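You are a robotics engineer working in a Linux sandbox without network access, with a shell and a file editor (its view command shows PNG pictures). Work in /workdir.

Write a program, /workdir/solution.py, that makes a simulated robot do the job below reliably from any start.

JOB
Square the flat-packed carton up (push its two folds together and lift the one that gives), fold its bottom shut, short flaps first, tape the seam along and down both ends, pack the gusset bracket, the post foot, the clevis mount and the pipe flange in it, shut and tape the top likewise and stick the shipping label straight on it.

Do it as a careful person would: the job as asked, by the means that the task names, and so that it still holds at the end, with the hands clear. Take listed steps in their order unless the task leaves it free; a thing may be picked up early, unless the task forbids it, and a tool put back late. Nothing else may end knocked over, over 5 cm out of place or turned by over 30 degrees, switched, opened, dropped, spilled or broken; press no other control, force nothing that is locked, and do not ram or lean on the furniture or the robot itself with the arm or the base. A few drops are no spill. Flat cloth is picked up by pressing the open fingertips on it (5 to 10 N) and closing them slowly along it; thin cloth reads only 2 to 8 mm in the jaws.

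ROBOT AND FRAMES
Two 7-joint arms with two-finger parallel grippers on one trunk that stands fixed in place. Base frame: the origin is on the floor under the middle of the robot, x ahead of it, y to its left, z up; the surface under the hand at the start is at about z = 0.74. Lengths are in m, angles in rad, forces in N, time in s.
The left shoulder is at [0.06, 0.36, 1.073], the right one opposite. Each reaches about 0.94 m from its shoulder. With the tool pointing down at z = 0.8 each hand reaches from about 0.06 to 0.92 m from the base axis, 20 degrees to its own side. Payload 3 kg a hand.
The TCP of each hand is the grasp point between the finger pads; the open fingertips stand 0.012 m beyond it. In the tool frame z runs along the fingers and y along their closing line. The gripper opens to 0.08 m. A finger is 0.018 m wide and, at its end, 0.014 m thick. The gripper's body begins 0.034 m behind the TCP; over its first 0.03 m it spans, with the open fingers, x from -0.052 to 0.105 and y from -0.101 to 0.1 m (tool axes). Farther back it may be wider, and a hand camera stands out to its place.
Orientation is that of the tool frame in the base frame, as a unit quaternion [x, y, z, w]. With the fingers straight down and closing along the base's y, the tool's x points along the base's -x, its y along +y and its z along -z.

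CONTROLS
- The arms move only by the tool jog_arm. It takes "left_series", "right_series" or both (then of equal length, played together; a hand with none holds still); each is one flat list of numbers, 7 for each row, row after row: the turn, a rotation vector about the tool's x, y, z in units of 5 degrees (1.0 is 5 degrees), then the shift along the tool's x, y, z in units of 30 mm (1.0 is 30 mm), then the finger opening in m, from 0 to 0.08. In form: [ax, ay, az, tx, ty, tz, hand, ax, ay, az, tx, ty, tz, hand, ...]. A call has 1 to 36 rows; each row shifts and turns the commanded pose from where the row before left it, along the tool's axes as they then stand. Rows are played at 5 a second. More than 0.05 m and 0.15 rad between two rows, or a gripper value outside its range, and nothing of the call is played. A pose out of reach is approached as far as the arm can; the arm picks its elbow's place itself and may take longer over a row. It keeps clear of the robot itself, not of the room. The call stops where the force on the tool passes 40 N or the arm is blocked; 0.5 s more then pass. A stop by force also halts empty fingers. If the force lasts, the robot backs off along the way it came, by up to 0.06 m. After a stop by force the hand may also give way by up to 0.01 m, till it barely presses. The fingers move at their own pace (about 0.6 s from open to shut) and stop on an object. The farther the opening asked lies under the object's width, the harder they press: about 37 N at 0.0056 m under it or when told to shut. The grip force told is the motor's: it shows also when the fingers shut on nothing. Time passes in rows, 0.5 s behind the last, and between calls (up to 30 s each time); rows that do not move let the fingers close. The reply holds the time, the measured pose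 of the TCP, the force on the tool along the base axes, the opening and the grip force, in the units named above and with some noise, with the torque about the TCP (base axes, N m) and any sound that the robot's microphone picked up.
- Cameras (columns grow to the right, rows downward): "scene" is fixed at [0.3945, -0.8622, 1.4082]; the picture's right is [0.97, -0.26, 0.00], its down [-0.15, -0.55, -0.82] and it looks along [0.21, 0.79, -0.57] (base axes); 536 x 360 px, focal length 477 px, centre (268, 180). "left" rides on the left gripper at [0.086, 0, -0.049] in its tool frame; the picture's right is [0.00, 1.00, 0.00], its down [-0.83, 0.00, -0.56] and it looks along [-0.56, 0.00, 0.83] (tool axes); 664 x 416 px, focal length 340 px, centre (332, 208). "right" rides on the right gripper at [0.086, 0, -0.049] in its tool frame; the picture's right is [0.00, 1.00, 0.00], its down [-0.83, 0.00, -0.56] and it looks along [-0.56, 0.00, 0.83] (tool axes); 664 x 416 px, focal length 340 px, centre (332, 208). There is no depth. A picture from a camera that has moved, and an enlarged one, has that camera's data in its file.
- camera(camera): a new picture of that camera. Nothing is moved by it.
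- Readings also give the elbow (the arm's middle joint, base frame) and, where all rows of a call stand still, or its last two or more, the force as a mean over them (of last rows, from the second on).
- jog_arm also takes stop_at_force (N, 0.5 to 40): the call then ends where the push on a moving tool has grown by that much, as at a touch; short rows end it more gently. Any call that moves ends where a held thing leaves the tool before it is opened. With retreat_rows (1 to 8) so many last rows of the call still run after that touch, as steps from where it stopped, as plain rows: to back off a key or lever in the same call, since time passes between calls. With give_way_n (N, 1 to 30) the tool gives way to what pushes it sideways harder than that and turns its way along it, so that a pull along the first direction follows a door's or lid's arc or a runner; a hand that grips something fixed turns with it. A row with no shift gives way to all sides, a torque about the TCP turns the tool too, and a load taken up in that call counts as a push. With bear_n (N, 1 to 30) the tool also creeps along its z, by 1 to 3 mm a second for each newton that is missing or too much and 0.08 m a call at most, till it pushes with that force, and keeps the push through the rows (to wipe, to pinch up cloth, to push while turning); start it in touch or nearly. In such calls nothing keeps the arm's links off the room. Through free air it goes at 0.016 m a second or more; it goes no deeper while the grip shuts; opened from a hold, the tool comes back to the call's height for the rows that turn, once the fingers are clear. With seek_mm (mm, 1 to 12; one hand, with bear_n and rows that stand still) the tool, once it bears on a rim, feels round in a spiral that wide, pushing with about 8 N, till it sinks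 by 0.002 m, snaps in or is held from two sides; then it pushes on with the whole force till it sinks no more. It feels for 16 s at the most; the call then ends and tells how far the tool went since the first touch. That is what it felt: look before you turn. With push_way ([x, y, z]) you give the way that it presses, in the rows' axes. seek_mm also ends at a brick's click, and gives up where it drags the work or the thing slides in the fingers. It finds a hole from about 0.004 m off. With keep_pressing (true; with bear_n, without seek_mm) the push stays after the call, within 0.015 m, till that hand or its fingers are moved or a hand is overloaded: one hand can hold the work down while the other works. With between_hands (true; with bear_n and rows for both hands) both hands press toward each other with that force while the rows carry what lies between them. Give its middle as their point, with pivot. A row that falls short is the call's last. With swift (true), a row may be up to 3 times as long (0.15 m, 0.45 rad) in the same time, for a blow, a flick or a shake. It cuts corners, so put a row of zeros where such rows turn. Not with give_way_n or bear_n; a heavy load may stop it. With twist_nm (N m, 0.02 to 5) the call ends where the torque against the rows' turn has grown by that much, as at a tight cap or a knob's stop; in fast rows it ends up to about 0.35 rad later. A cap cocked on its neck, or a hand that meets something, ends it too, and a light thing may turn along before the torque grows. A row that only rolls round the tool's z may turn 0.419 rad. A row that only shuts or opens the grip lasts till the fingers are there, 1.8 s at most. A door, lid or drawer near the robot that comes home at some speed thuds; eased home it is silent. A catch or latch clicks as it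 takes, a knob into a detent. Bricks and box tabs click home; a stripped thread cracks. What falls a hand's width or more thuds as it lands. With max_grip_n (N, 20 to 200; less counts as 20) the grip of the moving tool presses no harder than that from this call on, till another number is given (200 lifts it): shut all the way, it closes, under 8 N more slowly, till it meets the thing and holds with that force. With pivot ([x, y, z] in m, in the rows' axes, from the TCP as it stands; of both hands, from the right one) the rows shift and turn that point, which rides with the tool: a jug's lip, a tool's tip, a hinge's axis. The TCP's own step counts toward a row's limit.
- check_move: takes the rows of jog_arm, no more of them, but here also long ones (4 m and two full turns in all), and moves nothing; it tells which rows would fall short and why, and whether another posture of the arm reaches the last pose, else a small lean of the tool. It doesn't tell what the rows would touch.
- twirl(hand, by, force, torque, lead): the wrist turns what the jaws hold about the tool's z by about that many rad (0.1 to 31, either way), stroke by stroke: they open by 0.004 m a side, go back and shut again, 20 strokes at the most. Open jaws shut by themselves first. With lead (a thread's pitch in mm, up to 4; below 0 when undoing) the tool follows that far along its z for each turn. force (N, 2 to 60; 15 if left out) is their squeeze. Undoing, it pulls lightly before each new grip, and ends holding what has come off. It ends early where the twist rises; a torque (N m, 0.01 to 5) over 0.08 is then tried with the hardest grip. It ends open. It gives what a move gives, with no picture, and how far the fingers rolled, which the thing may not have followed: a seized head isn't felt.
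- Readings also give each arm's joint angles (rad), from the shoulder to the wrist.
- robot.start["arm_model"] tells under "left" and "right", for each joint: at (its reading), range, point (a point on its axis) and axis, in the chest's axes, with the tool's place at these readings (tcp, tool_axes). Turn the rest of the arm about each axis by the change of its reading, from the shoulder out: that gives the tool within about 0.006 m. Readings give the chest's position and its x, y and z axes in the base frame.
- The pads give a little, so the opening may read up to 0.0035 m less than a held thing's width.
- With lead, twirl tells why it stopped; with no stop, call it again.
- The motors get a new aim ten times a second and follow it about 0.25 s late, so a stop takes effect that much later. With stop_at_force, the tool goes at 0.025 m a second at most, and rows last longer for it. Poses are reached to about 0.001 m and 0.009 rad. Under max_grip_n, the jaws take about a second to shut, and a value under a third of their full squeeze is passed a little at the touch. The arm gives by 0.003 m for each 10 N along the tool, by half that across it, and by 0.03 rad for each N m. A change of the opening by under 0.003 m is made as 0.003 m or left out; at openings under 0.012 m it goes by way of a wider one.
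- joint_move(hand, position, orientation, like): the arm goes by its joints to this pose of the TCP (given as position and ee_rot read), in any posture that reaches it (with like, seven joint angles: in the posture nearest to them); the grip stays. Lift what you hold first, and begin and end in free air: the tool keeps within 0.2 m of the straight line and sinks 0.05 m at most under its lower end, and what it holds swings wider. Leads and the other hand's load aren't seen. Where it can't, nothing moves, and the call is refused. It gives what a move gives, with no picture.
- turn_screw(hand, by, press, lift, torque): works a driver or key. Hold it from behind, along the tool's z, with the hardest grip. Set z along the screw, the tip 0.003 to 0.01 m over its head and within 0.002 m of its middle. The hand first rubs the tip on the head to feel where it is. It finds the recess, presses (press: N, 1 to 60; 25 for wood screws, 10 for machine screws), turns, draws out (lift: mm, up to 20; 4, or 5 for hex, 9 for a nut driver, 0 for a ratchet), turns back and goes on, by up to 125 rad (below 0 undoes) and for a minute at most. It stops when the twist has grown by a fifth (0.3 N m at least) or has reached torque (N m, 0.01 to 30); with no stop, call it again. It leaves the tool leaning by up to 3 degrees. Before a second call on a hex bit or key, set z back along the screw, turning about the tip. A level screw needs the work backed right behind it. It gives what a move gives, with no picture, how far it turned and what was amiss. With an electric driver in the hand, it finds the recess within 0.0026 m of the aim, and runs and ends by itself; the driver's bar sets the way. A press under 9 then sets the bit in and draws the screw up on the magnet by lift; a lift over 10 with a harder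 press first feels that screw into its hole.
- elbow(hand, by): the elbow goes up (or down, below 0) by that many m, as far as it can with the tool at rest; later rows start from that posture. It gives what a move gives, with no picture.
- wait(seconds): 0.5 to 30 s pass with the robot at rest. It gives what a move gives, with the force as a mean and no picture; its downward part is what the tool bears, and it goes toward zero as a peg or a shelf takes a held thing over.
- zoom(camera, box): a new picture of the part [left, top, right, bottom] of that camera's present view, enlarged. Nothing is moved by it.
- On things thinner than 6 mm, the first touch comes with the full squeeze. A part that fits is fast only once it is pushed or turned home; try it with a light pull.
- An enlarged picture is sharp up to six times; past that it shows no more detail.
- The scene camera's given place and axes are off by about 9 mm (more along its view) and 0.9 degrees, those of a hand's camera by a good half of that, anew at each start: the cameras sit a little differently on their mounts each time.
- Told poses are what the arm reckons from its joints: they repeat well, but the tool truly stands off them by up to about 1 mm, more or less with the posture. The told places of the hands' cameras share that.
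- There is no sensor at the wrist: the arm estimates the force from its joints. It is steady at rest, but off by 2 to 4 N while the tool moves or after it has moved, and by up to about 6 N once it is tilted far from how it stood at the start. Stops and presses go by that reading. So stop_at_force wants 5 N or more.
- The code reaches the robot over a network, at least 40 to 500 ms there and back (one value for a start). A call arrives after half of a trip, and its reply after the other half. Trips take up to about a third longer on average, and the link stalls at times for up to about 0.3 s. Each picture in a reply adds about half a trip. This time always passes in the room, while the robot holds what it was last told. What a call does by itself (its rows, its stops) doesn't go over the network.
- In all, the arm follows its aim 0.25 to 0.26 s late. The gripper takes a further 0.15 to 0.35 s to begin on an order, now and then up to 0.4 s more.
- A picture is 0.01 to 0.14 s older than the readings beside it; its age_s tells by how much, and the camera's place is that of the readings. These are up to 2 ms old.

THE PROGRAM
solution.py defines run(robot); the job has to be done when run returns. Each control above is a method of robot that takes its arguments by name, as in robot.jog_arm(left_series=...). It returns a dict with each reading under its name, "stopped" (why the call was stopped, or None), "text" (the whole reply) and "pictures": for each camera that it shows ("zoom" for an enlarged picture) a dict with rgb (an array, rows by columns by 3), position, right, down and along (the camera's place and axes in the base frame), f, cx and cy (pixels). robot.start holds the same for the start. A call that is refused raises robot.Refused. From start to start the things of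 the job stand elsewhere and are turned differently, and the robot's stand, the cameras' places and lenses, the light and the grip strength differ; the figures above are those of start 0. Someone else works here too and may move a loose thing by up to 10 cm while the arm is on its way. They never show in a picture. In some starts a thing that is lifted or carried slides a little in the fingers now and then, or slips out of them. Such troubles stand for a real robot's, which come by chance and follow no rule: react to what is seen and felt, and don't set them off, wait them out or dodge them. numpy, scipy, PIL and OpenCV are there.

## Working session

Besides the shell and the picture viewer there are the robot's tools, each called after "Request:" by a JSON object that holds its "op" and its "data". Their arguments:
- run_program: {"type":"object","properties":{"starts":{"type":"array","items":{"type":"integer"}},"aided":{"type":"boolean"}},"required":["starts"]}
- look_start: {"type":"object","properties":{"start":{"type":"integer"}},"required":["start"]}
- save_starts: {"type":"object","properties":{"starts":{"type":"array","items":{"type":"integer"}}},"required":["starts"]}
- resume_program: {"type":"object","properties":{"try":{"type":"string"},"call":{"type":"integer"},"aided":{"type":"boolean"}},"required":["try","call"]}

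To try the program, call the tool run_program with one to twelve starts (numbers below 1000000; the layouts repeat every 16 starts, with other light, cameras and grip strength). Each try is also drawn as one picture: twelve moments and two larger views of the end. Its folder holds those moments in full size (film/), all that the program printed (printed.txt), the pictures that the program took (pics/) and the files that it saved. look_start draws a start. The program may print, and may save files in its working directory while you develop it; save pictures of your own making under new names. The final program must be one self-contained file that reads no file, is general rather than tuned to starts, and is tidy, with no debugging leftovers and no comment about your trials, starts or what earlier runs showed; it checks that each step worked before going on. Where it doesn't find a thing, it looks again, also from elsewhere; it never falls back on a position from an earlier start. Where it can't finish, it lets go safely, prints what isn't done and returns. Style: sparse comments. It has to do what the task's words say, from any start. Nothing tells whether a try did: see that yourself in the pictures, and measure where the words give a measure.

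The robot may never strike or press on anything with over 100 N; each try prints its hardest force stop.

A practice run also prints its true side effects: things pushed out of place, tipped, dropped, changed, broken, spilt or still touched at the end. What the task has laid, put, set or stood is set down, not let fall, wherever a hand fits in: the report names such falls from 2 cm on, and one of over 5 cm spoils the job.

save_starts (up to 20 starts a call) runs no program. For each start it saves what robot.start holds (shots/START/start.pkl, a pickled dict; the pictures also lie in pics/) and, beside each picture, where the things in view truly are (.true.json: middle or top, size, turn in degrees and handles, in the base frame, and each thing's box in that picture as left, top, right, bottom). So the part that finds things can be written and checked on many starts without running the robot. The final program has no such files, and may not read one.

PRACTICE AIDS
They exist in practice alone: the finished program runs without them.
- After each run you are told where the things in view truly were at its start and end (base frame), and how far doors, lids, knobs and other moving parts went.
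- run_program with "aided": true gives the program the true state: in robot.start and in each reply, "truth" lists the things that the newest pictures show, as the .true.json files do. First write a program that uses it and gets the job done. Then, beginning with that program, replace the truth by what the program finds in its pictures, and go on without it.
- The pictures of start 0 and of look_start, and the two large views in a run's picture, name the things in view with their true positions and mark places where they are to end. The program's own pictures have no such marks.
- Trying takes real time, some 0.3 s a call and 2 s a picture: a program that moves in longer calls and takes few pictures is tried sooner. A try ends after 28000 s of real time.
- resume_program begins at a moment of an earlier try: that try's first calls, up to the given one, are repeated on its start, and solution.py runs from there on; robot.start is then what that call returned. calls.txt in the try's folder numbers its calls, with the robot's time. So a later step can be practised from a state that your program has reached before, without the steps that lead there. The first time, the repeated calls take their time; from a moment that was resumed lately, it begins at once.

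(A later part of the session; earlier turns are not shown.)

Request:
{"op": "run_program", "data": {"starts": [184,185,186,187,188,189,190,191,192,193,194,195]}}

```text
start 184: the program ran to its end; ended at 1034 s after 506 calls; force stops 0; side effects: none; picture: runs/095_start184/film.png
truly, at the start (base frame, m): flat-packed carton middle [0.679, -0.186, 0.742], turned -74.0 degrees; gusset bracket middle [0.573, 0.014, 0.759], turned -21.0 degrees; flat-packed carton inside top [0.636, -0.198, 0.818], turned -74.0 degrees; post foot middle [0.592, 0.158, 0.759], turned 40.0 degrees; clevis mount middle [0.666, -0.028, 0.759], turned -165.0 degrees; pipe flange middle [0.695, 0.098, 0.758], turned 47.0 degrees; shipping label middle [0.843, 0.016, 0.815], turned -68.0 degrees; flat-packed carton back bottom flap middle [0.634, -0.355, 0.751], turned to 0.0 degrees (shut 90.0, open 0.0); flat-packed carton right bottom flap middle [0.646, -0.383, 0.744], turned to -0.0 degrees (shut 90.0, open 0.0); flat-packed carton back wall middle [0.72, -0.331, 0.751], turned to 178.0 degrees (shut 90.0, open 0.0); flat-packed carton right wall middle [0.728, -0.36, 0.744], turned to 2.0 degrees (shut 90.0, open 0.0); flat-packed carton front bottom flap middle [0.593, -0.21, 0.742], turned to 0.0 degrees (shut 90.0, open 0.0); red tape gun middle [0.694, -0.546, 0.769], turned 23.0 degrees; flat-packed carton left bottom flap middle [0.589, -0.18, 0.748], turned to 0.0 degrees (shut 90.0, open 0.0); small crate middle [0.76, 0.33, 0.777], turned 1.0 degrees; flat-packed carton back top flap middle [0.805, -0.306, 0.751], turned to 0.0 degrees (shut 90.0, open 0.0)
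truly, at the end (base frame, m): flat-packed carton middle [0.555, -0.249, 0.792], turned 151.0 degrees; shipping label middle [0.605, -0.149, 0.845], turned -119.0 degrees; red tape gun middle [0.694, -0.547, 0.769], turned 22.0 degrees; flat-packed carton right top flap middle [0.531, -0.146, 0.839], turned to 89.8 degrees (shut 90.0, open 0.0); flat-packed carton back top flap middle [0.606, -0.146, 0.843], turned to 90.1 degrees (shut 90.0, open 0.0); flat-packed carton right wall middle [0.497, -0.128, 0.792], turned to 87.4 degrees (shut 90.0, open 0.0); flat-packed carton left top flap middle [0.649, -0.216, 0.839], turned to 89.8 degrees (shut 90.0, open 0.0); flat-packed carton front top flap middle [0.574, -0.216, 0.843], turned to 90.1 degrees (shut 90.0, open 0.0); flat-packed carton back wall middle [0.624, -0.112, 0.792], turned to 92.6 degrees (shut 90.0, open 0.0); flat-packed carton left wall middle [0.683, -0.233, 0.792], turned to 87.4 degrees (shut 90.0, open 0.0); small crate middle [0.78, -0.815, 0.777], turned -2.0 degrees
truly, parts that move: flat-packed carton back bottom flap turns from 90 (shut) to 0 (open) degrees: 0 at the start, -105.1 to 90.2 on the way, 90 at the end; flat-packed carton right bottom flap turns from 90 (shut) to 0 (open) degrees: -0 at the start, -10 to 120.3 on the way, 89.7 at the end; flat-packed carton back wall turns from 90 (shut) to 0 (open) degrees: 178 at the start, 45 to 178 on the way, 92.6 at the end; flat-packed carton right wall turns from 90 (shut) to 0 (open) degrees: 2 at the start, 2 to 135 on the way, 87.4 at the end; flat-packed carton front bottom flap turns from 90 (shut) to 0 (open) degrees: 0 at the start, -108.3 to 90.1 on the way, 90 at the end; flat-packed carton left bottom flap turns from 90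 (shut) to 0 (open) degrees: 0 at the start, -9.4 to 120.2 on the way, 89.7 at the end; flat-packed carton back top flap turns from 90 (shut) to 0 (open) degrees: 0 at the start, -134.9 to 90.3 on the way, 90.1 at the end; flat-packed carton left wall turns from 90 (shut) to 0 (open) degrees: 2 at the start, 2 to 135 on the way, 87.4 at the end

start 185: the program ran to its end; ended at 1223 s after 547 calls; force stops 0; side effects: none; picture: runs/095_start185/film.png
truly, at the start (base frame, m): flat-packed carton middle [0.634, -0.175, 0.742], turned -89.0 degrees; gusset bracket middle [0.526, 0.013, 0.759], turned -77.0 degrees; flat-packed carton inside top [0.59, -0.176, 0.818], turned -89.0 degrees; post foot middle [0.535, 0.144, 0.759], turned -133.0 degrees; clevis mount middle [0.638, 0.041, 0.759], turned -62.0 degrees; pipe flange middle [0.647, 0.166, 0.758], turned 52.0 degrees; shipping label middle [0.77, 0.074, 0.815], turned -108.0 degrees; flat-packed carton back bottom flap middle [0.549, -0.326, 0.751], turned to 0.0 degrees (shut 90.0, open 0.0); flat-packed carton front bottom flap middle [0.545, -0.177, 0.742], turned to 0.0 degrees (shut 90.0, open 0.0); flat-packed carton left bottom flap middle [0.549, -0.146, 0.748], turned to 0.0 degrees (shut 90.0, open 0.0); flat-packed carton back wall middle [0.637, -0.325, 0.751], turned to 178.0 degrees (shut 90.0, open 0.0); flat-packed carton left wall middle [0.633, -0.145, 0.748], turned to 2.0 degrees (shut 90.0, open 0.0); flat-packed carton back top flap middle [0.726, -0.323, 0.751], turned to 0.0 degrees (shut 90.0, open 0.0); flat-packed carton front top flap middle [0.723, -0.173, 0.742], turned to 0.0 degrees (shut 90.0, open 0.0); flat-packed carton left top flap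 middle [0.718, -0.143, 0.748], turned to 0.0 degrees (shut 90.0, open 0.0); small crate middle [0.71, 0.33, 0.777], turned 1.0 degrees
truly, at the end (base frame, m): flat-packed carton middle [0.539, -0.249, 0.792], turned 152.0 degrees; shipping label middle [0.587, -0.148, 0.845], turned -118.0 degrees; red tape gun middle [0.757, -0.59, 0.769], turned -6.0 degrees; small crate middle [0.73, -0.815, 0.777], turned -2.0 degrees; flat-packed carton right top flap middle [0.512, -0.146, 0.839], turned to 89.8 degrees (shut 90.0, open 0.0); flat-packed carton back top flap middle [0.587, -0.144, 0.843], turned to 90.1 degrees (shut 90.0, open 0.0); flat-packed carton right wall middle [0.478, -0.13, 0.792], turned to 87.4 degrees (shut 90.0, open 0.0); flat-packed carton back wall middle [0.605, -0.11, 0.792], turned to 92.6 degrees (shut 90.0, open 0.0); flat-packed carton front top flap middle [0.557, -0.215, 0.843], turned to 90.1 degrees (shut 90.0, open 0.0); flat-packed carton left top flap middle [0.632, -0.213, 0.839], turned to 89.8 degrees (shut 90.0, open 0.0); flat-packed carton left wall middle [0.667, -0.229, 0.792], turned to 87.4 degrees (shut 90.0, open 0.0); leaflet middle [0.933, -0.287, 0.873], turned -91.0 degrees; bench bin middle [1.04, -0.61, 0.782], turned -93.0 degrees
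truly, parts that move: flat-packed carton back bottom flap turns from 90 (shut) to 0 (open) degrees: 0 at the start, -103.6 to 90.3 on the way, 90 at the end; flat-packed carton front bottom flap turns from 90 (shut) to 0 (open) degrees: 0 at the start, -109.9 to 90.3 on the way, 90 at the end; flat-packed carton left bottom flap turns from 90 (shut) to 0 (open) degrees: 0 at the start, -9.5 to 118 on the way, 89.7 at the end; flat-packed carton back wall turns from 90 (shut) to 0 (open) degrees: 178 at the start, 45 to 178 on the way, 92.6 at the end; flat-packed carton left wall turns from 90 (shut) to 0 (open) degrees: 2 at the start, 2 to 135 on the way, 87.4 at the end; flat-packed carton back top flap turns from 90 (shut) to 0 (open) degrees: 0 at the start, -130.8 to 90.3 on the way, 90.1 at the end; flat-packed carton front top flap turns from 90 (shut) to 0 (open) degrees: 0 at the start, -138.3 to 90.3 on the way, 90.1 at the end; flat-packed carton left top flap turns from 90 (shut) to 0 (open) degrees: 0 at the start, -137.9 to 120.5 on the way, 89.8 at the end
Trying again: what was held has left the fingers
Trying again: the clevis mount is not where it was

start 186: the program ran to its end; ended at 1001 s after 543 calls; force stops 0; side effects: none; picture: runs/095_start186/film.png
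truly, at the start (base frame, m): flat-packed carton middle [0.64, -0.175, 0.742], turned -90.0 degrees; gusset bracket middle [0.517, 0.029, 0.759], turned -105.0 degrees; flat-packed carton inside top [0.595, -0.175, 0.818], turned -90.0 degrees; post foot middle [0.511, 0.21, 0.759], turned -106.0 degrees; clevis mount middle [0.642, 0.018, 0.759], turned -134.0 degrees; pipe flange middle [0.655, 0.166, 0.758], turned 30.0 degrees; shipping label middle [0.75, 0.06, 0.815], turned -90.0 degrees; flat-packed carton left bottom flap middle [0.555, -0.145, 0.748], turned to 0.0 degrees (shut 90.0, open 0.0); flat-packed carton front bottom flap middle [0.551, -0.175, 0.742], turned to 0.0 degrees (shut 90.0, open 0.0); small crate middle [0.71, 0.33, 0.777], turned 1.0 degrees; flat-packed carton back bottom flap middle [0.551, -0.325, 0.751], turned to 0.0 degrees (shut 90.0, open 0.0); flat-packed carton left wall middle [0.64, -0.145, 0.748], turned to 2.0 degrees (shut 90.0, open 0.0); flat-packed carton back wall middle [0.64, -0.325, 0.751], turned to 178.0 degrees (shut 90.0, open 0.0); flat-packed carton right bottom flap middle [0.555, -0.355, 0.744], turned to -0.0 degrees (shut 90.0, open 0.0); label feeder middle [0.776, 0.06, 0.777], turned -90.0 degrees; flat-packed carton right wall middle [0.64, -0.355, 0.744], turned to 2.0 degrees (shut 90.0, open 0.0)
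truly, at the end (base frame, m): flat-packed carton middle [0.543, -0.246, 0.792], turned 152.0 degrees; shipping label middle [0.592, -0.147, 0.845], turned -118.0 degrees; red tape gun middle [0.664, -0.572, 0.769], turned 5.0 degrees; flat-packed carton right top flap middle [0.516, -0.144, 0.839], turned to 89.8 degrees (shut 90.0, open 0.0); flat-packed carton back top flap middle [0.591, -0.141, 0.843], turned to 90.1 degrees (shut 90.0, open 0.0); flat-packed carton right wall middle [0.481, -0.127, 0.792], turned to 87.4 degrees (shut 90.0, open 0.0); small crate middle [0.73, -0.815, 0.777], turned -2.0 degrees; flat-packed carton back wall middle [0.609, -0.108, 0.792], turned to 92.6 degrees (shut 90.0, open 0.0); flat-packed carton front top flap middle [0.561, -0.213, 0.843], turned to 90.1 degrees (shut 90.0, open 0.0); flat-packed carton left top flap middle [0.636, -0.211, 0.839], turned to 89.8 degrees (shut 90.0, open 0.0); flat-packed carton left wall middle [0.67, -0.227, 0.792], turned to 87.4 degrees (shut 90.0, open 0.0); label feeder middle [0.776, 0.06, 0.777], turned -90.0 degrees
truly, parts that move: flat-packed carton left bottom flap turns from 90 (shut) to 0 (open) degrees: 0 at the start, -9.7 to 119.9 on the way, 89.7 at the end; flat-packed carton front bottom flap turns from 90 (shut) to 0 (open) degrees: 0 at the start, -108.2 to 90.3 on the way, 90 at the end; flat-packed carton back bottom flap turns from 90 (shut) to 0 (open) degrees: 0 at the start, -105.9 to 90.3 on the way, 90 at the end; flat-packed carton left wall turns from 90 (shut) to 0 (open) degrees: 2 at the start, 2 to 135 on the way, 87.4 at the end; flat-packed carton back wall turns from 90 (shut) to 0 (open) degrees: 178 at the start, 45 to 178 on the way, 92.6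 at the end; flat-packed carton right bottom flap turns from 90 (shut) to 0 (open) degrees: -0 at the start, -9.7 to 118.9 on the way, 89.7 at the end; flat-packed carton right wall turns from 90 (shut) to 0 (open) degrees: 2 at the start, 2 to 135 on the way, 87.4 at the end; flat-packed carton left top flap turns from 90 (shut) to 0 (open) degrees: 0 at the start, -135.5 to 121.4 on the way, 89.8 at the end
Trying again: what was held has left the fingers

start 187: the program ran to its end; ended at 1039 s after 529 calls; force stops 0; side effects: none; picture: runs/095_start187/film.png
truly, at the start (base frame, m): flat-packed carton middle [0.628, -0.218, 0.742], turned -91.0 degrees; gusset bracket middle [0.644, 0.065, 0.759], turned 132.0 degrees; flat-packed carton inside top [0.583, -0.218, 0.818], turned -91.0 degrees; post foot middle [0.529, 0.161, 0.759], turned 168.0 degrees; clevis mount middle [0.707, 0.173, 0.759], turned 125.0 degrees; pipe flange middle [0.538, 0.019, 0.758], turned 30.0 degrees; shipping label middle [0.79, 0.044, 0.815], turned -121.0 degrees; flat-packed carton back bottom flap middle [0.537, -0.367, 0.751], turned to 0.0 degrees (shut 90.0, open 0.0); flat-packed carton front bottom flap middle [0.539, -0.217, 0.742], turned to 0.0 degrees (shut 90.0, open 0.0); flat-packed carton left bottom flap middle [0.543, -0.187, 0.748], turned to 0.0 degrees (shut 90.0, open 0.0); flat-packed carton back wall middle [0.626, -0.368, 0.751], turned to 178.0 degrees (shut 90.0, open 0.0); flat-packed carton left wall middle [0.628, -0.188, 0.748], turned to 2.0 degrees (shut 90.0, open 0.0); small crate middle [0.71, 0.33, 0.777], turned 1.0 degrees; flat-packed carton back top flap middle [0.715, -0.369, 0.751], turned to 0.0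 degrees (shut 90.0, open 0.0); flat-packed carton front top flap middle [0.717, -0.219, 0.742], turned to 0.0 degrees (shut 90.0, open 0.0); flat-packed carton left top flap middle [0.713, -0.189, 0.748], turned to 0.0 degrees (shut 90.0, open 0.0)
truly, at the end (base frame, m): flat-packed carton middle [0.543, -0.245, 0.792], turned 151.0 degrees; shipping label middle [0.593, -0.146, 0.845], turned -119.0 degrees; red tape gun middle [0.671, -0.609, 0.769], turned -4.0 degrees; flat-packed carton right top flap middle [0.518, -0.142, 0.839], turned to 89.8 degrees (shut 90.0, open 0.0); flat-packed carton back top flap middle [0.593, -0.141, 0.843], turned to 90.2 degrees (shut 90.0, open 0.0); small crate middle [0.73, -0.815, 0.777], turned -2.0 degrees; flat-packed carton right wall middle [0.484, -0.124, 0.792], turned to 87.4 degrees (shut 90.0, open 0.0); flat-packed carton back wall middle [0.611, -0.108, 0.792], turned to 92.6 degrees (shut 90.0, open 0.0); flat-packed carton front top flap middle [0.561, -0.212, 0.843], turned to 90.2 degrees (shut 90.0, open 0.0); flat-packed carton left top flap middle [0.636, -0.211, 0.839], turned to 89.8 degrees (shut 90.0, open 0.0)
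truly, parts that move: flat-packed carton back bottom flap turns from 90 (shut) to 0 (open) degrees: 0 at the start, -105.4 to 90.2 on the way, 90 at the end; flat-packed carton front bottom flap turns from 90 (shut) to 0 (open) degrees: 0 at the start, -108.9 to 90.2 on the way, 90 at the end; flat-packed carton left bottom flap turns from 90 (shut) to 0 (open) degrees: 0 at the start, -9.8 to 118.8 on the way, 89.7 at the end; flat-packed carton back wall turns from 90 (shut) to 0 (open) degrees: 178 at the start, 45 to 178 on the way, 92.6 at the end; flat-packed carton left wall turns from 90 (shut) to 0 (open) degrees: 2 at the start, 2 to 135 on the way, 87.4 at the end; flat-packed carton back top flap turns from 90 (shut) to 0 (open) degrees: 0 at the start, -134.2 to 90.3 on the way, 90.2 at the end; flat-packed carton front top flap turns from 90 (shut) to 0 (open) degrees: 0 at the start, -134.2 to 90.3 on the way, 90.2 at the end; flat-packed carton left top flap turns from 90 (shut) to 0 (open) degrees: 0 at the start, -135.8 to 121.9 on the way, 89.8 at the end
Trying again: the pipe flange is not where it was

start 188: the program ran to its end; ended at 1068 s after 512 calls; force stops 0; side effects: none; picture: runs/095_start188/film.png
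truly, at the start (base frame, m): flat-packed carton middle [0.49, -0.083, 0.742], turned -78.0 degrees; gusset bracket middle [0.54, 0.106, 0.759], turned -42.0 degrees; flat-packed carton inside top [0.446, -0.092, 0.818], turned -78.0 degrees; post foot middle [0.427, 0.19, 0.759], turned 157.0 degrees; clevis mount middle [0.383, 0.286, 0.759], turned -78.0 degrees; pipe flange middle [0.569, 0.214, 0.758], turned -164.0 degrees; shipping label middle [0.671, 0.179, 0.815], turned -112.0 degrees; flat-packed carton front top flap middle [0.577, -0.066, 0.742], turned to 0.0 degrees (shut 90.0, open 0.0); flat-packed carton left top flap middle [0.567, -0.037, 0.748], turned to 0.0 degrees (shut 90.0, open 0.0); flat-packed carton left wall middle [0.484, -0.054, 0.748], turned to 2.0 degrees (shut 90.0, open 0.0); flat-packed carton back top flap middle [0.607, -0.212, 0.751], turned to 0.0 degrees (shut 90.0, open 0.0); flat-packed carton back wall middle [0.52, -0.23, 0.751], turned to 178.0 degrees (shut 90.0, open 0.0); flat-packed carton right top flap middle [0.61, -0.243, 0.744], turned to -0.0 degrees (shut 90.0, open 0.0); flat-packed carton right wall middle [0.527, -0.26, 0.744], turned to 2.0 degrees (shut 90.0, open 0.0); flat-packed carton left bottom flap middle [0.401, -0.071, 0.748], turned to 0.0 degrees (shut 90.0, open 0.0); flat-packed carton front bottom flap middle [0.403, -0.101, 0.742], turned to 0.0 degrees (shut 90.0, open 0.0)
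truly, at the end (base frame, m): flat-packed carton middle [0.531, -0.206, 0.792], turned 151.0 degrees; shipping label middle [0.581, -0.105, 0.845], turned -120.0 degrees; red tape gun middle [0.561, -0.439, 0.769], turned 16.0 degrees; flat-packed carton front top flap middle [0.55, -0.173, 0.843], turned to 90.1 degrees (shut 90.0, open 0.0); flat-packed carton right top flap middle [0.507, -0.102, 0.839], turned to 89.8 degrees (shut 90.0, open 0.0); flat-packed carton back top flap middle [0.582, -0.102, 0.843], turned to 90.1 degrees (shut 90.0, open 0.0); flat-packed carton left top flap middle [0.625, -0.172, 0.839], turned to 89.8 degrees (shut 90.0, open 0.0); flat-packed carton right wall middle [0.473, -0.085, 0.792], turned to 87.4 degrees (shut 90.0, open 0.0); flat-packed carton back wall middle [0.601, -0.069, 0.792], turned to 92.6 degrees (shut 90.0, open 0.0); flat-packed carton left wall middle [0.659, -0.189, 0.792], turned to 87.4 degrees (shut 90.0, open 0.0); small crate middle [0.63, -0.715, 0.777], turned -2.0 degrees; label feeder middle [0.695, 0.169, 0.777], turned -112.0 degrees
truly, parts that move: flat-packed carton front top flap turns from 90 (shut) to 0 (open) degrees: 0 at the start, -132.9 to 90.3 on the way, 90.1 at the end; flat-packed carton left top flap turns from 90 (shut) to 0 (open) degrees: 0 at the start, -144.1 to 121.8 on the way, 89.8 at the end; flat-packed carton left wall turns from 90 (shut) to 0 (open) degrees: 2 at the start, 2 to 135 on the way, 87.4 at the end; flat-packed carton back top flap turns from 90 (shut) to 0 (open) degrees: 0 at the start, -134.3 to 90.3 on the way, 90.1 at the end; flat-packed carton back wall turns from 90 (shut) to 0 (open) degrees: 178 at the start, 45 to 178 on the way, 92.6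 at the end; flat-packed carton right top flap turns from 90 (shut) to 0 (open) degrees: -0 at the start, -126.1 to 118.9 on the way, 89.8 at the end; flat-packed carton right wall turns from 90 (shut) to 0 (open) degrees: 2 at the start, 2 to 135 on the way, 87.4 at the end; flat-packed carton left bottom flap turns from 90 (shut) to 0 (open) degrees: 0 at the start, -9.7 to 119.4 on the way, 89.7 at the end
Trying again: what was held has left the fingers

start 189: the program ran to its end; ended at 1279 s after 584 calls; force stops 1, the hardest at 40 N; side effects: none; picture: runs/095_start189/film.png
truly, at the start (base frame, m): flat-packed carton middle [0.64, -0.143, 0.742], turned -92.0 degrees; gusset bracket middle [0.519, 0.063, 0.759], turned 74.0 degrees; flat-packed carton inside top [0.595, -0.141, 0.818], turned -92.0 degrees; post foot middle [0.494, 0.156, 0.759], turned -26.0 degrees; clevis mount middle [0.639, 0.051, 0.759], turned -105.0 degrees; pipe flange middle [0.604, 0.198, 0.758], turned -120.0 degrees; shipping label middle [0.755, 0.089, 0.815], turned -94.0 degrees; flat-packed carton back wall middle [0.633, -0.292, 0.751], turned to 178.0 degrees (shut 90.0, open 0.0); flat-packed carton back top flap middle [0.722, -0.296, 0.751], turned to 0.0 degrees (shut 90.0, open 0.0); flat-packed carton right wall middle [0.632, -0.323, 0.744], turned to 2.0 degrees (shut 90.0, open 0.0); flat-packed carton back bottom flap middle [0.545, -0.289, 0.751], turned to 0.0 degrees (shut 90.0, open 0.0); flat-packed carton left wall middle [0.641, -0.112, 0.748], turned to 2.0 degrees (shut 90.0, open 0.0); flat-packed carton right top flap middle [0.717, -0.326, 0.744], turned to -0.0 degrees (shut 90.0, open 0.0); flat-packed carton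 front top flap middle [0.728, -0.146, 0.742], turned to 0.0 degrees (shut 90.0, open 0.0); flat-packed carton right bottom flap middle [0.547, -0.319, 0.744], turned to -0.0 degrees (shut 90.0, open 0.0); flat-packed carton left top flap middle [0.726, -0.116, 0.748], turned to 0.0 degrees (shut 90.0, open 0.0)
truly, at the end (base frame, m): flat-packed carton middle [0.531, -0.245, 0.792], turned 150.0 degrees; shipping label middle [0.585, -0.146, 0.845], turned -121.0 degrees; red tape gun middle [0.663, -0.512, 0.769], turned 2.0 degrees; flat-packed carton right top flap middle [0.508, -0.141, 0.839], turned to 89.8 degrees (shut 90.0, open 0.0); flat-packed carton back top flap middle [0.584, -0.142, 0.843], turned to 90.1 degrees (shut 90.0, open 0.0); flat-packed carton left top flap middle [0.626, -0.212, 0.839], turned to 89.8 degrees (shut 90.0, open 0.0); flat-packed carton front top flap middle [0.55, -0.212, 0.843], turned to 90.1 degrees (shut 90.0, open 0.0); small crate middle [0.68, -0.765, 0.777], turned -2.0 degrees; flat-packed carton right wall middle [0.475, -0.123, 0.792], turned to 87.5 degrees (shut 90.0, open 0.0); flat-packed carton left wall middle [0.659, -0.23, 0.792], turned to 87.5 degrees (shut 90.0, open 0.0); flat-packed carton back wall middle [0.603, -0.109, 0.792], turned to 92.5 degrees (shut 90.0, open 0.0)
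truly, parts that move: flat-packed carton back wall turns from 90 (shut) to 0 (open) degrees: 178 at the start, 45 to 178 on the way, 92.5 at the end; flat-packed carton back top flap turns from 90 (shut) to 0 (open) degrees: 0 at the start, -138.6 to 90.3 on the way, 90.1 at the end; flat-packed carton right wall turns from 90 (shut) to 0 (open) degrees: 2 at the start, 2 to 135 on the way, 87.5 at the end; flat-packed carton back bottom flap turns from 90 (shut) to 0 (open) degrees: 0 at the start, -104.9 to 90.2 on the way, 90 at the end; flat-packed carton left wall turns from 90 (shut) to 0 (open) degrees: 2 at the start, 2 to 135 on the way, 87.5 at the end; flat-packed carton right top flap turns from 90 (shut) to 0 (open) degrees: -0 at the start, -132.9 to 119.8 on the way, 89.8 at the end; flat-packed carton front top flap turns from 90 (shut) to 0 (open) degrees: 0 at the start, -136.3 to 90.3 on the way, 90.1 at the end; flat-packed carton right bottom flap turns from 90 (shut) to 0 (open) degrees: -0 at the start, -9.9 to 120.2 on the way, 89.7 at the end
Trying again: a flap is not spread
Trying again: a flap is not spread
Trying again: the post foot is not where it was
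Trying again: stopped in row 1 (left hand): the force on the tool passed its limit at 40 N (the readings are from after the stop); the commanded pose is now the measured one

start 190: the program ran to its end; ended at 282 s after 104 calls; force stops 1, the hardest at 40 N; side effects: none; picture: runs/095_start190/film.png
truly, at the start (base frame, m): flat-packed carton middle [0.54, -0.125, 0.742], turned -90.0 degrees; gusset bracket middle [0.389, 0.055, 0.759], turned 108.0 degrees; flat-packed carton inside top [0.495, -0.125, 0.818], turned -90.0 degrees; post foot middle [0.435, 0.19, 0.759], turned -96.0 degrees; clevis mount middle [0.52, 0.044, 0.759], turned -106.0 degrees; pipe flange middle [0.547, 0.165, 0.758], turned 87.0 degrees; shipping label middle [0.65, 0.11, 0.815], turned -90.0 degrees; flat-packed carton back top flap middle [0.629, -0.275, 0.751], turned to 0.0 degrees (shut 90.0, open 0.0); flat-packed carton back wall middle [0.54, -0.275, 0.751], turned to 178.0 degrees (shut 90.0, open 0.0); flat-packed carton right top flap middle [0.625, -0.305, 0.744], turned to -0.0 degrees (shut 90.0, open 0.0); flat-packed carton right wall middle [0.54, -0.305, 0.744], turned to 2.0 degrees (shut 90.0, open 0.0); flat-packed carton back bottom flap middle [0.451, -0.275, 0.751], turned to 0.0 degrees (shut 90.0, open 0.0); flat-packed carton right bottom flap middle [0.455, -0.305, 0.744], turned to -0.0 degrees (shut 90.0, open 0.0); flat-packed carton front top flap middle [0.629, -0.125, 0.742], turned to 0.0 degrees (shut 90.0, open 0.0); flat-packed carton left top flap middle [0.625, -0.095, 0.748], turned to 0.0 degrees (shut 90.0, open 0.0); small crate middle [0.61, 0.38, 0.777], turned 1.0 degrees
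truly, at the end (base frame, m): flat-packed carton middle [0.54, -0.125, 0.742], turned -90.0 degrees; gusset bracket middle [0.417, 0.092, 0.759], turned 1.0 degrees; flat-packed carton inside top [0.495, -0.125, 0.818], turned -90.0 degrees; post foot middle [0.43, 0.195, 0.759], turned 180.0 degrees; clevis mount middle [0.52, 0.044, 0.759], turned -106.0 degrees; pipe flange middle [0.547, 0.165, 0.758], turned 87.0 degrees; shipping label middle [0.65, 0.11, 0.815], turned -90.0 degrees; label feeder middle [0.676, 0.11, 0.777], turned -90.0 degrees; small crate middle [0.61, 0.38, 0.777], turned 1.0 degrees; red tape gun middle [0.564, -0.523, 0.769], turned 5.0 degrees; flat-packed carton right bottom flap middle [0.455, -0.305, 0.744], turned to -0.0 degrees (shut 90.0, open 0.0); flat-packed carton right wall middle [0.54, -0.305, 0.744], turned to 2.0 degrees (shut 90.0, open 0.0); flat-packed carton back bottom flap middle [0.451, -0.275, 0.751], turned to 0.0 degrees (shut 90.0, open 0.0); flat-packed carton back wall middle [0.54, -0.275, 0.751], turned to 178.0 degrees (shut 90.0, open 0.0); flat-packed carton right top flap middle [0.625, -0.305, 0.744], turned to -0.0 degrees (shut 90.0, open 0.0); flat-packed carton back top flap middle [0.629, -0.275, 0.751], turned to 0.0 degrees (shut 90.0, open 0.0)
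truly, parts that move: flat-packed carton back top flap turns from 90 (shut) to 0 (open) degrees: 0 at the start, 0 to 0 on the way, 0 at the end; flat-packed carton back wall turns from 90 (shut) to 0 (open) degrees: 178 at the start, 178 to 178 on the way, 178 at the end; flat-packed carton right top flap turns from 90 (shut) to 0 (open) degrees: -0 at the start, -0 to -0 on the way, -0 at the end; flat-packed carton right wall turns from 90 (shut) to 0 (open) degrees: 2 at the start, 2 to 2 on the way, 2 at the end; flat-packed carton back bottom flap turns from 90 (shut) to 0 (open) degrees: 0 at the start, 0 to 0 on the way, 0 at the end; flat-packed carton right bottom flap turns from 90 (shut) to 0 (open) degrees: -0 at the start, -0 to -0 on the way, -0 at the end; flat-packed carton front top flap turns from 90 (shut) to 0 (open) degrees: 0 at the start, 0 to 0 on the way, 0 at the end; flat-packed carton left top flap turns from 90 (shut) to 0 (open) degrees: 0 at the start, 0 to 0 on the way, 0 at the end
Trying again: stopped in row 6 (left hand): the force on the tool passed its limit at 40 N (the readings are from after the stop); the commanded pose is now the measured one
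Trying again: the gusset bracket is not where it was
Trying again: there is no free spot for the clevis mount
Trying again: there is no free spot for the clevis mount
Trying again: there is no free spot for the clevis mount
Trying again: there is no free spot for the clevis mount
Stopped: there is no free spot for the clevis mount. Not done: making room; squaring the carton up; shutting and taping the bottom; packing the parts; shutting and taping the top; sticking the label on; putting the tape gun back.

start 191: the program ran to its end; ended at 1052 s after 564 calls; force stops 0; side effects: none; picture: runs/095_start191/film.png
truly, at the start (base frame, m): flat-packed carton middle [0.596, -0.159, 0.742], turned -114.0 degrees; gusset bracket middle [0.486, 0.034, 0.759], turned 119.0 degrees; flat-packed carton inside top [0.556, -0.141, 0.818], turned -114.0 degrees; post foot middle [0.481, 0.147, 0.759], turned 0.0 degrees; clevis mount middle [0.57, 0.084, 0.759], turned -72.0 degrees; pipe flange middle [0.592, 0.173, 0.758], turned 0.0 degrees; shipping label middle [0.697, 0.101, 0.815], turned -81.0 degrees; flat-packed carton back top flap middle [0.615, -0.333, 0.751], turned to 0.0 degrees (shut 90.0, open 0.0); flat-packed carton back wall middle [0.534, -0.296, 0.751], turned to 178.0 degrees (shut 90.0, open 0.0); flat-packed carton right top flap middle [0.599, -0.358, 0.744], turned to -0.0 degrees (shut 90.0, open 0.0); flat-packed carton right wall middle [0.522, -0.323, 0.744], turned to 2.0 degrees (shut 90.0, open 0.0); small crate middle [0.66, 0.38, 0.777], turned 1.0 degrees; red tape gun middle [0.622, -0.49, 0.769], turned -7.0 degrees; flat-packed carton back bottom flap middle [0.453, -0.259, 0.751], turned to 0.0 degrees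 (shut 90.0, open 0.0); flat-packed carton front top flap middle [0.677, -0.196, 0.742], turned to 0.0 degrees (shut 90.0, open 0.0); flat-packed carton right bottom flap middle [0.444, -0.288, 0.744], turned to -0.0 degrees (shut 90.0, open 0.0)
truly, at the end (base frame, m): flat-packed carton middle [0.532, -0.242, 0.792], turned 150.0 degrees; shipping label middle [0.584, -0.144, 0.845], turned -121.0 degrees; red tape gun middle [0.625, -0.49, 0.769], turned -7.0 degrees; flat-packed carton front top flap middle [0.551, -0.209, 0.843], turned to 90.2 degrees (shut 90.0, open 0.0); flat-packed carton right top flap middle [0.509, -0.139, 0.839], turned to 89.9 degrees (shut 90.0, open 0.0); flat-packed carton left top flap middle [0.626, -0.21, 0.839], turned to 89.9 degrees (shut 90.0, open 0.0); flat-packed carton back top flap middle [0.584, -0.139, 0.843], turned to 90.2 degrees (shut 90.0, open 0.0); flat-packed carton left wall middle [0.66, -0.227, 0.792], turned to 87.4 degrees (shut 90.0, open 0.0); flat-packed carton right wall middle [0.475, -0.121, 0.792], turned to 87.4 degrees (shut 90.0, open 0.0); flat-packed carton back wall middle [0.603, -0.106, 0.792], turned to 92.6 degrees (shut 90.0, open 0.0); small crate middle [0.68, -0.765, 0.777], turned -2.0 degrees; label feeder middle [0.722, 0.105, 0.777], turned -81.0 degrees
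truly, parts that move: flat-packed carton back top flap turns from 90 (shut) to 0 (open) degrees: 0 at the start, -136.7 to 90.3 on the way, 90.2 at the end; flat-packed carton back wall turns from 90 (shut) to 0 (open) degrees: 178 at the start, 45 to 178 on the way, 92.6 at the end; flat-packed carton right top flap turns from 90 (shut) to 0 (open) degrees: -0 at the start, -132.4 to 120.2 on the way, 89.9 at the end; flat-packed carton right wall turns from 90 (shut) to 0 (open) degrees: 2 at the start, 2 to 135 on the way, 87.4 at the end; flat-packed carton back bottom flap turns from 90 (shut) to 0 (open) degrees: 0 at the start, -105.4 to 90.3 on the way, 90 at the end; flat-packed carton front top flap turns from 90 (shut) to 0 (open) degrees: 0 at the start, -130.7 to 90.3 on the way, 90.2 at the end; flat-packed carton right bottom flap turns from 90 (shut) to 0 (open) degrees: -0 at the start, -9.8 to 121.3 on the way, 89.7 at the end; flat-packed carton left top flap turns from 90 (shut) to 0 (open) degrees: 0 at the start, -137.1 to 121.7 on the way, 89.9 at the end
Trying again: what was held has left the fingers

start 192: the program ran to its end; ended at 1122 s after 537 calls; force stops 0; side effects: none; picture: runs/095_start192/film.png
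truly, at the start (base frame, m): flat-packed carton middle [0.654, -0.143, 0.742], turned -102.0 degrees; gusset bracket middle [0.476, -0.092, 0.759], turned 95.0 degrees; flat-packed carton inside top [0.611, -0.134, 0.818], turned -102.0 degrees; post foot middle [0.454, 0.173, 0.759], turned -78.0 degrees; clevis mount middle [0.464, 0.054, 0.759], turned 125.0 degrees; pipe flange middle [0.566, 0.156, 0.758], turned 127.0 degrees; shipping label middle [0.7, 0.06, 0.815], turned -90.0 degrees; flat-packed carton back bottom flap middle [0.536, -0.271, 0.751], turned to 0.0 degrees (shut 90.0, open 0.0); flat-packed carton right bottom flap middle [0.534, -0.302, 0.744], turned to -0.0 degrees (shut 90.0, open 0.0); flat-packed carton back wall middle [0.623, -0.29, 0.751], turned to 178.0 degrees (shut 90.0, open 0.0); flat-packed carton right wall middle [0.617, -0.319, 0.744], turned to 2.0 degrees (shut 90.0, open 0.0); flat-packed carton front bottom flap middle [0.567, -0.125, 0.742], turned to 0.0 degrees (shut 90.0, open 0.0); flat-packed carton back top flap middle [0.71, -0.308, 0.751], turned to 0.0 degrees (shut 90.0, open 0.0); flat-packed carton left bottom flap middle [0.577, -0.096, 0.748], turned to 0.0 degrees (shut 90.0, open 0.0); flat-packed carton right top flap middle [0.7, -0.337, 0.744], turned to -0.0 degrees (shut 90.0, open 0.0); small crate middle [0.66, 0.33, 0.777], turned 1.0 degrees
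truly, at the end (base frame, m): flat-packed carton middle [0.535, -0.248, 0.792], turned 151.0 degrees; shipping label middle [0.582, -0.147, 0.845], turned -120.0 degrees; red tape gun middle [0.615, -0.573, 0.769], turned 4.0 degrees; flat-packed carton right top flap middle [0.51, -0.145, 0.839], turned to 89.9 degrees (shut 90.0, open 0.0); flat-packed carton back top flap middle [0.585, -0.144, 0.843], turned to 90.2 degrees (shut 90.0, open 0.0); flat-packed carton right wall middle [0.476, -0.127, 0.792], turned to 87.4 degrees (shut 90.0, open 0.0); small crate middle [0.68, -0.815, 0.777], turned -2.0 degrees; flat-packed carton back wall middle [0.604, -0.111, 0.792], turned to 92.6 degrees (shut 90.0, open 0.0); flat-packed carton front top flap middle [0.553, -0.215, 0.843], turned to 90.2 degrees (shut 90.0, open 0.0); flat-packed carton left top flap middle [0.628, -0.215, 0.839], turned to 89.9 degrees (shut 90.0, open 0.0); label feeder middle [0.726, 0.06, 0.777], turned -90.0 degrees; flat-packed carton left wall middle [0.663, -0.232, 0.792], turned to 87.4 degrees (shut 90.0, open 0.0)
truly, parts that move: flat-packed carton back bottom flap turns from 90 (shut) to 0 (open) degrees: 0 at the start, -104.9 to 90.3 on the way, 90 at the end; flat-packed carton right bottom flap turns from 90 (shut) to 0 (open) degrees: -0 at the start, -9.9 to 120.3 on the way, 89.7 at the end; flat-packed carton back wall turns from 90 (shut) to 0 (open) degrees: 178 at the start, 45 to 178 on the way, 92.6 at the end; flat-packed carton right wall turns from 90 (shut) to 0 (open) degrees: 2 at the start, 2 to 135 on the way, 87.4 at the end; flat-packed carton front bottom flap turns from 90 (shut) to 0 (open) degrees: 0 at the start, -109.6 to 90.3 on the way,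 90 at the end; flat-packed carton back top flap turns from 90 (shut) to 0 (open) degrees: 0 at the start, -133.6 to 90.3 on the way, 90.2 at the end; flat-packed carton left bottom flap turns from 90 (shut) to 0 (open) degrees: 0 at the start, -9.9 to 120.3 on the way, 89.7 at the end; flat-packed carton right top flap turns from 90 (shut) to 0 (open) degrees: -0 at the start, -132.1 to 119.5 on the way, 89.9 at the end
Trying again: what was held has left the fingers

start 193: the program ran to its end; ended at 1018 s after 517 calls; force stops 0; side effects: none; picture: runs/095_start193/film.png
truly, at the start (base frame, m): flat-packed carton middle [0.672, -0.034, 0.742], turned -107.0 degrees; gusset bracket middle [0.438, 0.126, 0.759], turned -109.0 degrees; flat-packed carton inside top [0.63, -0.021, 0.818], turned -107.0 degrees; post foot middle [0.491, 0.256, 0.759], turned -90.0 degrees; clevis mount middle [0.549, 0.155, 0.759], turned -163.0 degrees; pipe flange middle [0.582, 0.275, 0.758], turned -107.0 degrees; shipping label middle [0.684, 0.221, 0.815], turned -109.0 degrees; small crate middle [0.66, 0.43, 0.777], turned 1.0 degrees; label feeder middle [0.708, 0.213, 0.777], turned -109.0 degrees; flat-packed carton back wall middle [0.629, -0.178, 0.751], turned to 178.0 degrees (shut 90.0, open 0.0); flat-packed carton back bottom flap middle [0.544, -0.152, 0.751], turned to 0.0 degrees (shut 90.0, open 0.0); flat-packed carton right wall middle [0.62, -0.207, 0.744], turned to 2.0 degrees (shut 90.0, open 0.0); flat-packed carton left wall middle [0.681, -0.005, 0.748], turned to 2.0 degrees (shut 90.0, open 0.0); flat-packed carton back top flap middle [0.714, -0.203, 0.751], turned to 0.0 degrees (shut 90.0, open 0.0); flat-packed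 carton right bottom flap middle [0.539, -0.182, 0.744], turned to -0.0 degrees (shut 90.0, open 0.0); flat-packed carton front bottom flap middle [0.587, -0.008, 0.742], turned to 0.0 degrees (shut 90.0, open 0.0)
truly, at the end (base frame, m): flat-packed carton middle [0.532, -0.225, 0.792], turned 150.0 degrees; shipping label middle [0.584, -0.128, 0.845], turned -120.0 degrees; red tape gun middle [0.638, -0.46, 0.769], turned 11.0 degrees; flat-packed carton front top flap middle [0.551, -0.192, 0.843], turned to 90.2 degrees (shut 90.0, open 0.0); flat-packed carton left top flap middle [0.626, -0.193, 0.839], turned to 89.9 degrees (shut 90.0, open 0.0); flat-packed carton right top flap middle [0.508, -0.122, 0.839], turned to 89.9 degrees (shut 90.0, open 0.0); flat-packed carton back top flap middle [0.583, -0.122, 0.843], turned to 90.2 degrees (shut 90.0, open 0.0); flat-packed carton left wall middle [0.66, -0.21, 0.792], turned to 87.4 degrees (shut 90.0, open 0.0); flat-packed carton right wall middle [0.474, -0.104, 0.792], turned to 87.4 degrees (shut 90.0, open 0.0); small crate middle [0.68, -0.715, 0.777], turned -2.0 degrees; flat-packed carton back wall middle [0.602, -0.089, 0.792], turned to 92.6 degrees (shut 90.0, open 0.0); label feeder middle [0.708, 0.213, 0.777], turned -109.0 degrees
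truly, parts that move: flat-packed carton back wall turns from 90 (shut) to 0 (open) degrees: 178 at the start, 45 to 178 on the way, 92.6 at the end; flat-packed carton back bottom flap turns from 90 (shut) to 0 (open) degrees: 0 at the start, -105.2 to 90.3 on the way, 90 at the end; flat-packed carton right wall turns from 90 (shut) to 0 (open) degrees: 2 at the start, 2 to 135 on the way, 87.4 at the end; flat-packed carton left wall turns from 90 (shut) to 0 (open) degrees: 2 at the start, 2 to 135 on the way, 87.4 at the end; flat-packed carton back top flap turns from 90 (shut) to 0 (open) degrees: 0 at the start, -134.6 to 90.3 on the way, 90.2 at the end; flat-packed carton right bottom flap turns from 90 (shut) to 0 (open) degrees: -0 at the start, -10 to 121 on the way, 89.7 at the end; flat-packed carton front bottom flap turns from 90 (shut) to 0 (open) degrees: 0 at the start, -108.7 to 90.3 on the way, 90 at the end; flat-packed carton left bottom flap turns from 90 (shut) to 0 (open) degrees: 0 at the start, -9.7 to 120.3 on the way, 89.7 at the end

start 194: the program ran to its end; ended at 1320 s after 681 calls; force stops 0; side effects: none; picture: runs/095_start194/film.png
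truly, at the start (base frame, m): flat-packed carton middle [0.728, -0.143, 0.742], turned -98.0 degrees; gusset bracket middle [0.659, 0.039, 0.759], turned -94.0 degrees; flat-packed carton inside top [0.683, -0.137, 0.818], turned -98.0 degrees; post foot middle [0.636, 0.136, 0.759], turned -84.0 degrees; clevis mount middle [0.77, 0.068, 0.759], turned 177.0 degrees; pipe flange middle [0.744, 0.152, 0.758], turned -90.0 degrees; shipping label middle [0.881, 0.11, 0.815], turned -74.0 degrees; flat-packed carton back bottom flap middle [0.618, -0.279, 0.751], turned to 0.0 degrees (shut 90.0, open 0.0); flat-packed carton front bottom flap middle [0.64, -0.13, 0.742], turned to 0.0 degrees (shut 90.0, open 0.0); flat-packed carton right bottom flap middle [0.617, -0.309, 0.744], turned to -0.0 degrees (shut 90.0, open 0.0); flat-packed carton left bottom flap middle [0.648, -0.101, 0.748], turned to 0.0 degrees (shut 90.0, open 0.0); small crate middle [0.81, 0.38, 0.777], turned 1.0 degrees; flat-packed carton back wall middle [0.706, -0.292, 0.751], turned to 178.0 degrees (shut 90.0, open 0.0); flat-packed carton right wall middle [0.701, -0.322, 0.744], turned to 2.0 degrees (shut 90.0, open 0.0); flat-packed carton left wall middle [0.732, -0.114, 0.748], turned to 2.0 degrees (shut 90.0, open 0.0); label feeder middle [0.906, 0.117, 0.777], turned -74.0 degrees
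truly, at the end (base frame, m): flat-packed carton middle [0.591, -0.219, 0.792], turned 152.0 degrees; shipping label middle [0.643, -0.119, 0.845], turned -118.0 degrees; red tape gun middle [0.813, -0.533, 0.769], turned -5.0 degrees; flat-packed carton right top flap middle [0.564, -0.116, 0.839], turned to 89.8 degrees (shut 90.0, open 0.0); flat-packed carton back top flap middle [0.639, -0.114, 0.843], turned to 90.1 degrees (shut 90.0, open 0.0); small crate middle [0.83, -0.765, 0.777], turned -2.0 degrees; flat-packed carton right wall middle [0.53, -0.1, 0.792], turned to 87.4 degrees (shut 90.0, open 0.0); flat-packed carton back wall middle [0.657, -0.081, 0.792], turned to 92.6 degrees (shut 90.0, open 0.0); flat-packed carton front top flap middle [0.609, -0.186, 0.843], turned to 90.1 degrees (shut 90.0, open 0.0); flat-packed carton left top flap middle [0.684, -0.184, 0.839], turned to 89.8 degrees (shut 90.0, open 0.0); flat-packed carton left wall middle [0.718, -0.2, 0.792], turned to 87.4 degrees (shut 90.0, open 0.0)
truly, parts that move: flat-packed carton back bottom flap turns from 90 (shut) to 0 (open) degrees: 0 at the start, -105.5 to 90.2 on the way, 90 at the end; flat-packed carton front bottom flap turns from 90 (shut) to 0 (open) degrees: 0 at the start, -109 to 90 on the way, 90 at the end; flat-packed carton right bottom flap turns from 90 (shut) to 0 (open) degrees: -0 at the start, -9.7 to 121.7 on the way, 89.7 at the end; flat-packed carton left bottom flap turns from 90 (shut) to 0 (open) degrees: 0 at the start, -9.7 to 119.4 on the way, 89.7 at the end; flat-packed carton back wall turns from 90 (shut) to 0 (open) degrees: 178 at the start, 45 to 178 on the way, 92.6 at the end; flat-packed carton right wall turns from 90 (shut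) to 0 (open) degrees: 2 at the start, 2 to 135 on the way, 87.4 at the end; flat-packed carton left wall turns from 90 (shut) to 0 (open) degrees: 2 at the start, 2 to 135 on the way, 87.4 at the end; flat-packed carton left top flap turns from 90 (shut) to 0 (open) degrees: 0 at the start, -137 to 120.4 on the way, 89.8 at the end
Trying again: the seam is not taped all along
Trying again: the seam is not taped all along

start 195: the program ran to its end; ended at 1135 s after 605 calls; force stops 1, the hardest at 40 N; side effects: none; picture: runs/095_start195/film.png
truly, at the start (base frame, m): flat-packed carton middle [0.69, -0.175, 0.742], turned -90.0 degrees; gusset bracket middle [0.562, -0.014, 0.759], turned 142.0 degrees; flat-packed carton inside top [0.645, -0.175, 0.818], turned -90.0 degrees; post foot middle [0.532, 0.078, 0.759], turned -94.0 degrees; clevis mount middle [0.701, 0.037, 0.759], turned 71.0 degrees; pipe flange middle [0.702, 0.151, 0.758], turned 138.0 degrees; shipping label middle [0.8, 0.06, 0.815], turned -90.0 degrees; small crate middle [0.76, 0.33, 0.777], turned 1.0 degrees; label feeder middle [0.826, 0.06, 0.777], turned -90.0 degrees; flat-packed carton back bottom flap middle [0.601, -0.325, 0.751], turned to 0.0 degrees (shut 90.0, open 0.0); flat-packed carton back wall middle [0.69, -0.325, 0.751], turned to 178.0 degrees (shut 90.0, open 0.0); flat-packed carton front bottom flap middle [0.601, -0.175, 0.742], turned to 0.0 degrees (shut 90.0, open 0.0); flat-packed carton back top flap middle [0.779, -0.325, 0.751], turned to 0.0 degrees (shut 90.0, open 0.0); flat-packed carton left bottom flap middle [0.605, -0.145, 0.748], turned to 0.0 degrees (shut 90.0, open 0.0); flat-packed carton left wall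 middle [0.69, -0.145, 0.748], turned to 2.0 degrees (shut 90.0, open 0.0); red tape gun middle [0.713, -0.573, 0.769], turned 5.0 degrees
truly, at the end (base frame, m): flat-packed carton middle [0.548, -0.251, 0.792], turned 151.0 degrees; shipping label middle [0.603, -0.156, 0.845], turned -119.0 degrees; red tape gun middle [0.712, -0.577, 0.769], turned 4.0 degrees; flat-packed carton right top flap middle [0.523, -0.148, 0.839], turned to 89.8 degrees (shut 90.0, open 0.0); flat-packed carton back top flap middle [0.599, -0.147, 0.843], turned to 90.2 degrees (shut 90.0, open 0.0); small crate middle [0.78, -0.815, 0.777], turned -2.0 degrees; flat-packed carton right wall middle [0.489, -0.13, 0.792], turned to 87.4 degrees (shut 90.0, open 0.0); flat-packed carton back wall middle [0.617, -0.113, 0.792], turned to 92.6 degrees (shut 90.0, open 0.0); flat-packed carton front top flap middle [0.567, -0.217, 0.843], turned to 90.2 degrees (shut 90.0, open 0.0); flat-packed carton left top flap middle [0.642, -0.217, 0.839], turned to 89.8 degrees (shut 90.0, open 0.0); flat-packed carton left wall middle [0.676, -0.234, 0.792], turned to 87.4 degrees (shut 90.0, open 0.0); flat-packed carton back bottom flap middle [0.599, -0.147, 0.742], turned to 90.0 degrees (shut 90.0, open 0.0)
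truly, parts that move: flat-packed carton back bottom flap turns from 90 (shut) to 0 (open) degrees: 0 at the start, -105.1 to 90.1 on the way, 90 at the end; flat-packed carton back wall turns from 90 (shut) to 0 (open) degrees: 178 at the start, 45 to 178 on the way, 92.6 at the end; flat-packed carton front bottom flap turns from 90 (shut) to 0 (open) degrees: 0 at the start, -109.4 to 90.1 on the way, 90 at the end; flat-packed carton back top flap turns from 90 (shut) to 0 (open) degrees: 0 at the start, -135.5 to 90.3 on the way, 90.2 at the end; flat-packed carton left bottom flap turns from 90 (shut) to 0 (open) degrees: 0 at the start, -9.6 to 120.1 on the way, 89.7 at the end; flat-packed carton left wall turns from 90 (shut) to 0 (open) degrees: 2 at the start, 2 to 135 on the way, 87.4 at the end; flat-packed carton front top flap turns from 90 (shut) to 0 (open) degrees: 0 at the start, -132.6 to 90.3 on the way, 90.2 at the end; flat-packed carton left top flap turns from 90 (shut) to 0 (open) degrees: 0 at the start, -139.8 to 121.6 on the way, 89.8 at the end
Trying again: the clevis mount is not gripped
Trying again: the clevis mount is not where it was
```

```bash
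cd /workdir && ls runs/095_start190 runs/095_start190/film && ls runs/095_start190/pics | wc -l && cat runs/095_start190/printed.txt && head -c 6000 runs/095_start190/calls.txt
```

```text
runs/095_start190:
calls.txt
film
film.png
pics
printed.txt
solution.py

runs/095_start190/film:
00_0s.png
01_20s.png
02_35s.png
03_52s.png
04_71s.png
05_82s.png
06_103s.png
07_122s.png
08_165s.png
09_213s.png
10_247s.png
11_282s.png
56
Trying again: stopped in row 6 (left hand): the force on the tool passed its limit at 40 N (the readings are from after the stop); the commanded pose is now the measured one
Trying again: the gusset bracket is not where it was
Trying again: there is no free spot for the clevis mount
Trying again: there is no free spot for the clevis mount
Trying again: there is no free spot for the clevis mount
Trying again: there is no free spot for the clevis mount
Stopped: there is no free spot for the clevis mount. Not done: making room; squaring the carton up; shutting and taping the bottom; packing the parts; shutting and taping the top; sticking the label on; putting the tape gun back.
1 1.0 s jog_arm
2 2.4 s joint_move
3 3.4 s jog_arm
4 3.5 s camera
5 6.1 s joint_move
6 7.1 s jog_arm
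7 7.3 s camera
8 9.9 s joint_move
9 10.9 s jog_arm
10 11.1 s camera
11 13.9 s joint_move
12 14.9 s jog_arm
13 15.0 s camera
14 17.4 s joint_move
15 18.4 s jog_arm
16 18.6 s camera
17 20.3 s joint_move
18 21.4 s jog_arm
19 21.5 s camera
20 24.4 s joint_move
21 25.4 s jog_arm
22 25.5 s camera
23 35.0 s joint_move
24 36.6 s jog_arm
25 36.7 s camera
26 38.3 s jog_arm
27 38.4 s camera
28 40.3 s jog_arm
29 41.9 s jog_arm
30 42.7 s jog_arm
31 45.8 s jog_arm
32 46.6 s jog_arm
33 48.7 s jog_arm
34 50.3 s jog_arm
35 51.9 s jog_arm
36 56.9 s joint_move
37 59.3 s joint_move
38 60.9 s jog_arm
39 61.0 s camera
40 62.5 s jog_arm
41 62.6 s camera
42 64.5 s jog_arm
43 66.2 s jog_arm
44 67.0 s jog_arm
45 70.9 s jog_arm
46 71.7 s jog_arm
47 73.7 s jog_arm
48 76.1 s jog_arm
49 78.3 s jog_arm
50 80.4 s jog_arm
51 82.1 s jog_arm
52 83.5 s jog_arm
53 85.4 s joint_move
54 86.6 s jog_arm
55 87.6 s jog_arm
56 92.2 s joint_move
57 93.7 s jog_arm
58 93.8 s camera
59 102.9 s joint_move
60 103.9 s jog_arm
61 104.0 s camera
62 115.5 s joint_move
63 117.1 s jog_arm
64 117.2 s camera
65 118.7 s jog_arm
66 118.8 s camera
67 120.1 s jog_arm
68 122.1 s jog_arm
69 126.7 s joint_move
70 128.2 s jog_arm
71 128.3 s camera
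72 138.2 s joint_move
73 139.2 s jog_arm
74 139.3 s camera
75 150.5 s jog_arm
76 153.6 s joint_move
77 154.8 s jog_arm
78 154.9 s camera
79 164.5 s joint_move
80 165.6 s jog_arm
81 165.7 s camera
82 181.2 s jog_arm
83 184.3 s joint_move
84 185.7 s jog_arm
85 185.8 s camera
86 196.5 s joint_move
87 197.5 s jog_arm
88 197.6 s camera
89 212.9 s jog_arm
90 216.1 s joint_move
91 217.5 s jog_arm
92 217.6 s camera
93 230.3 s joint_move
94 231.3 s jog_arm
95 231.4 s camera
96 246.9 s jog_arm
97 250.0 s joint_move
98 251.4 s jog_arm
99 251.5 s camera
100 264.0 s joint_move
101 265.0 s jog_arm
102 265.1 s camera
103 280.3 s jog_arm
104 281.5 s jog_arm
```

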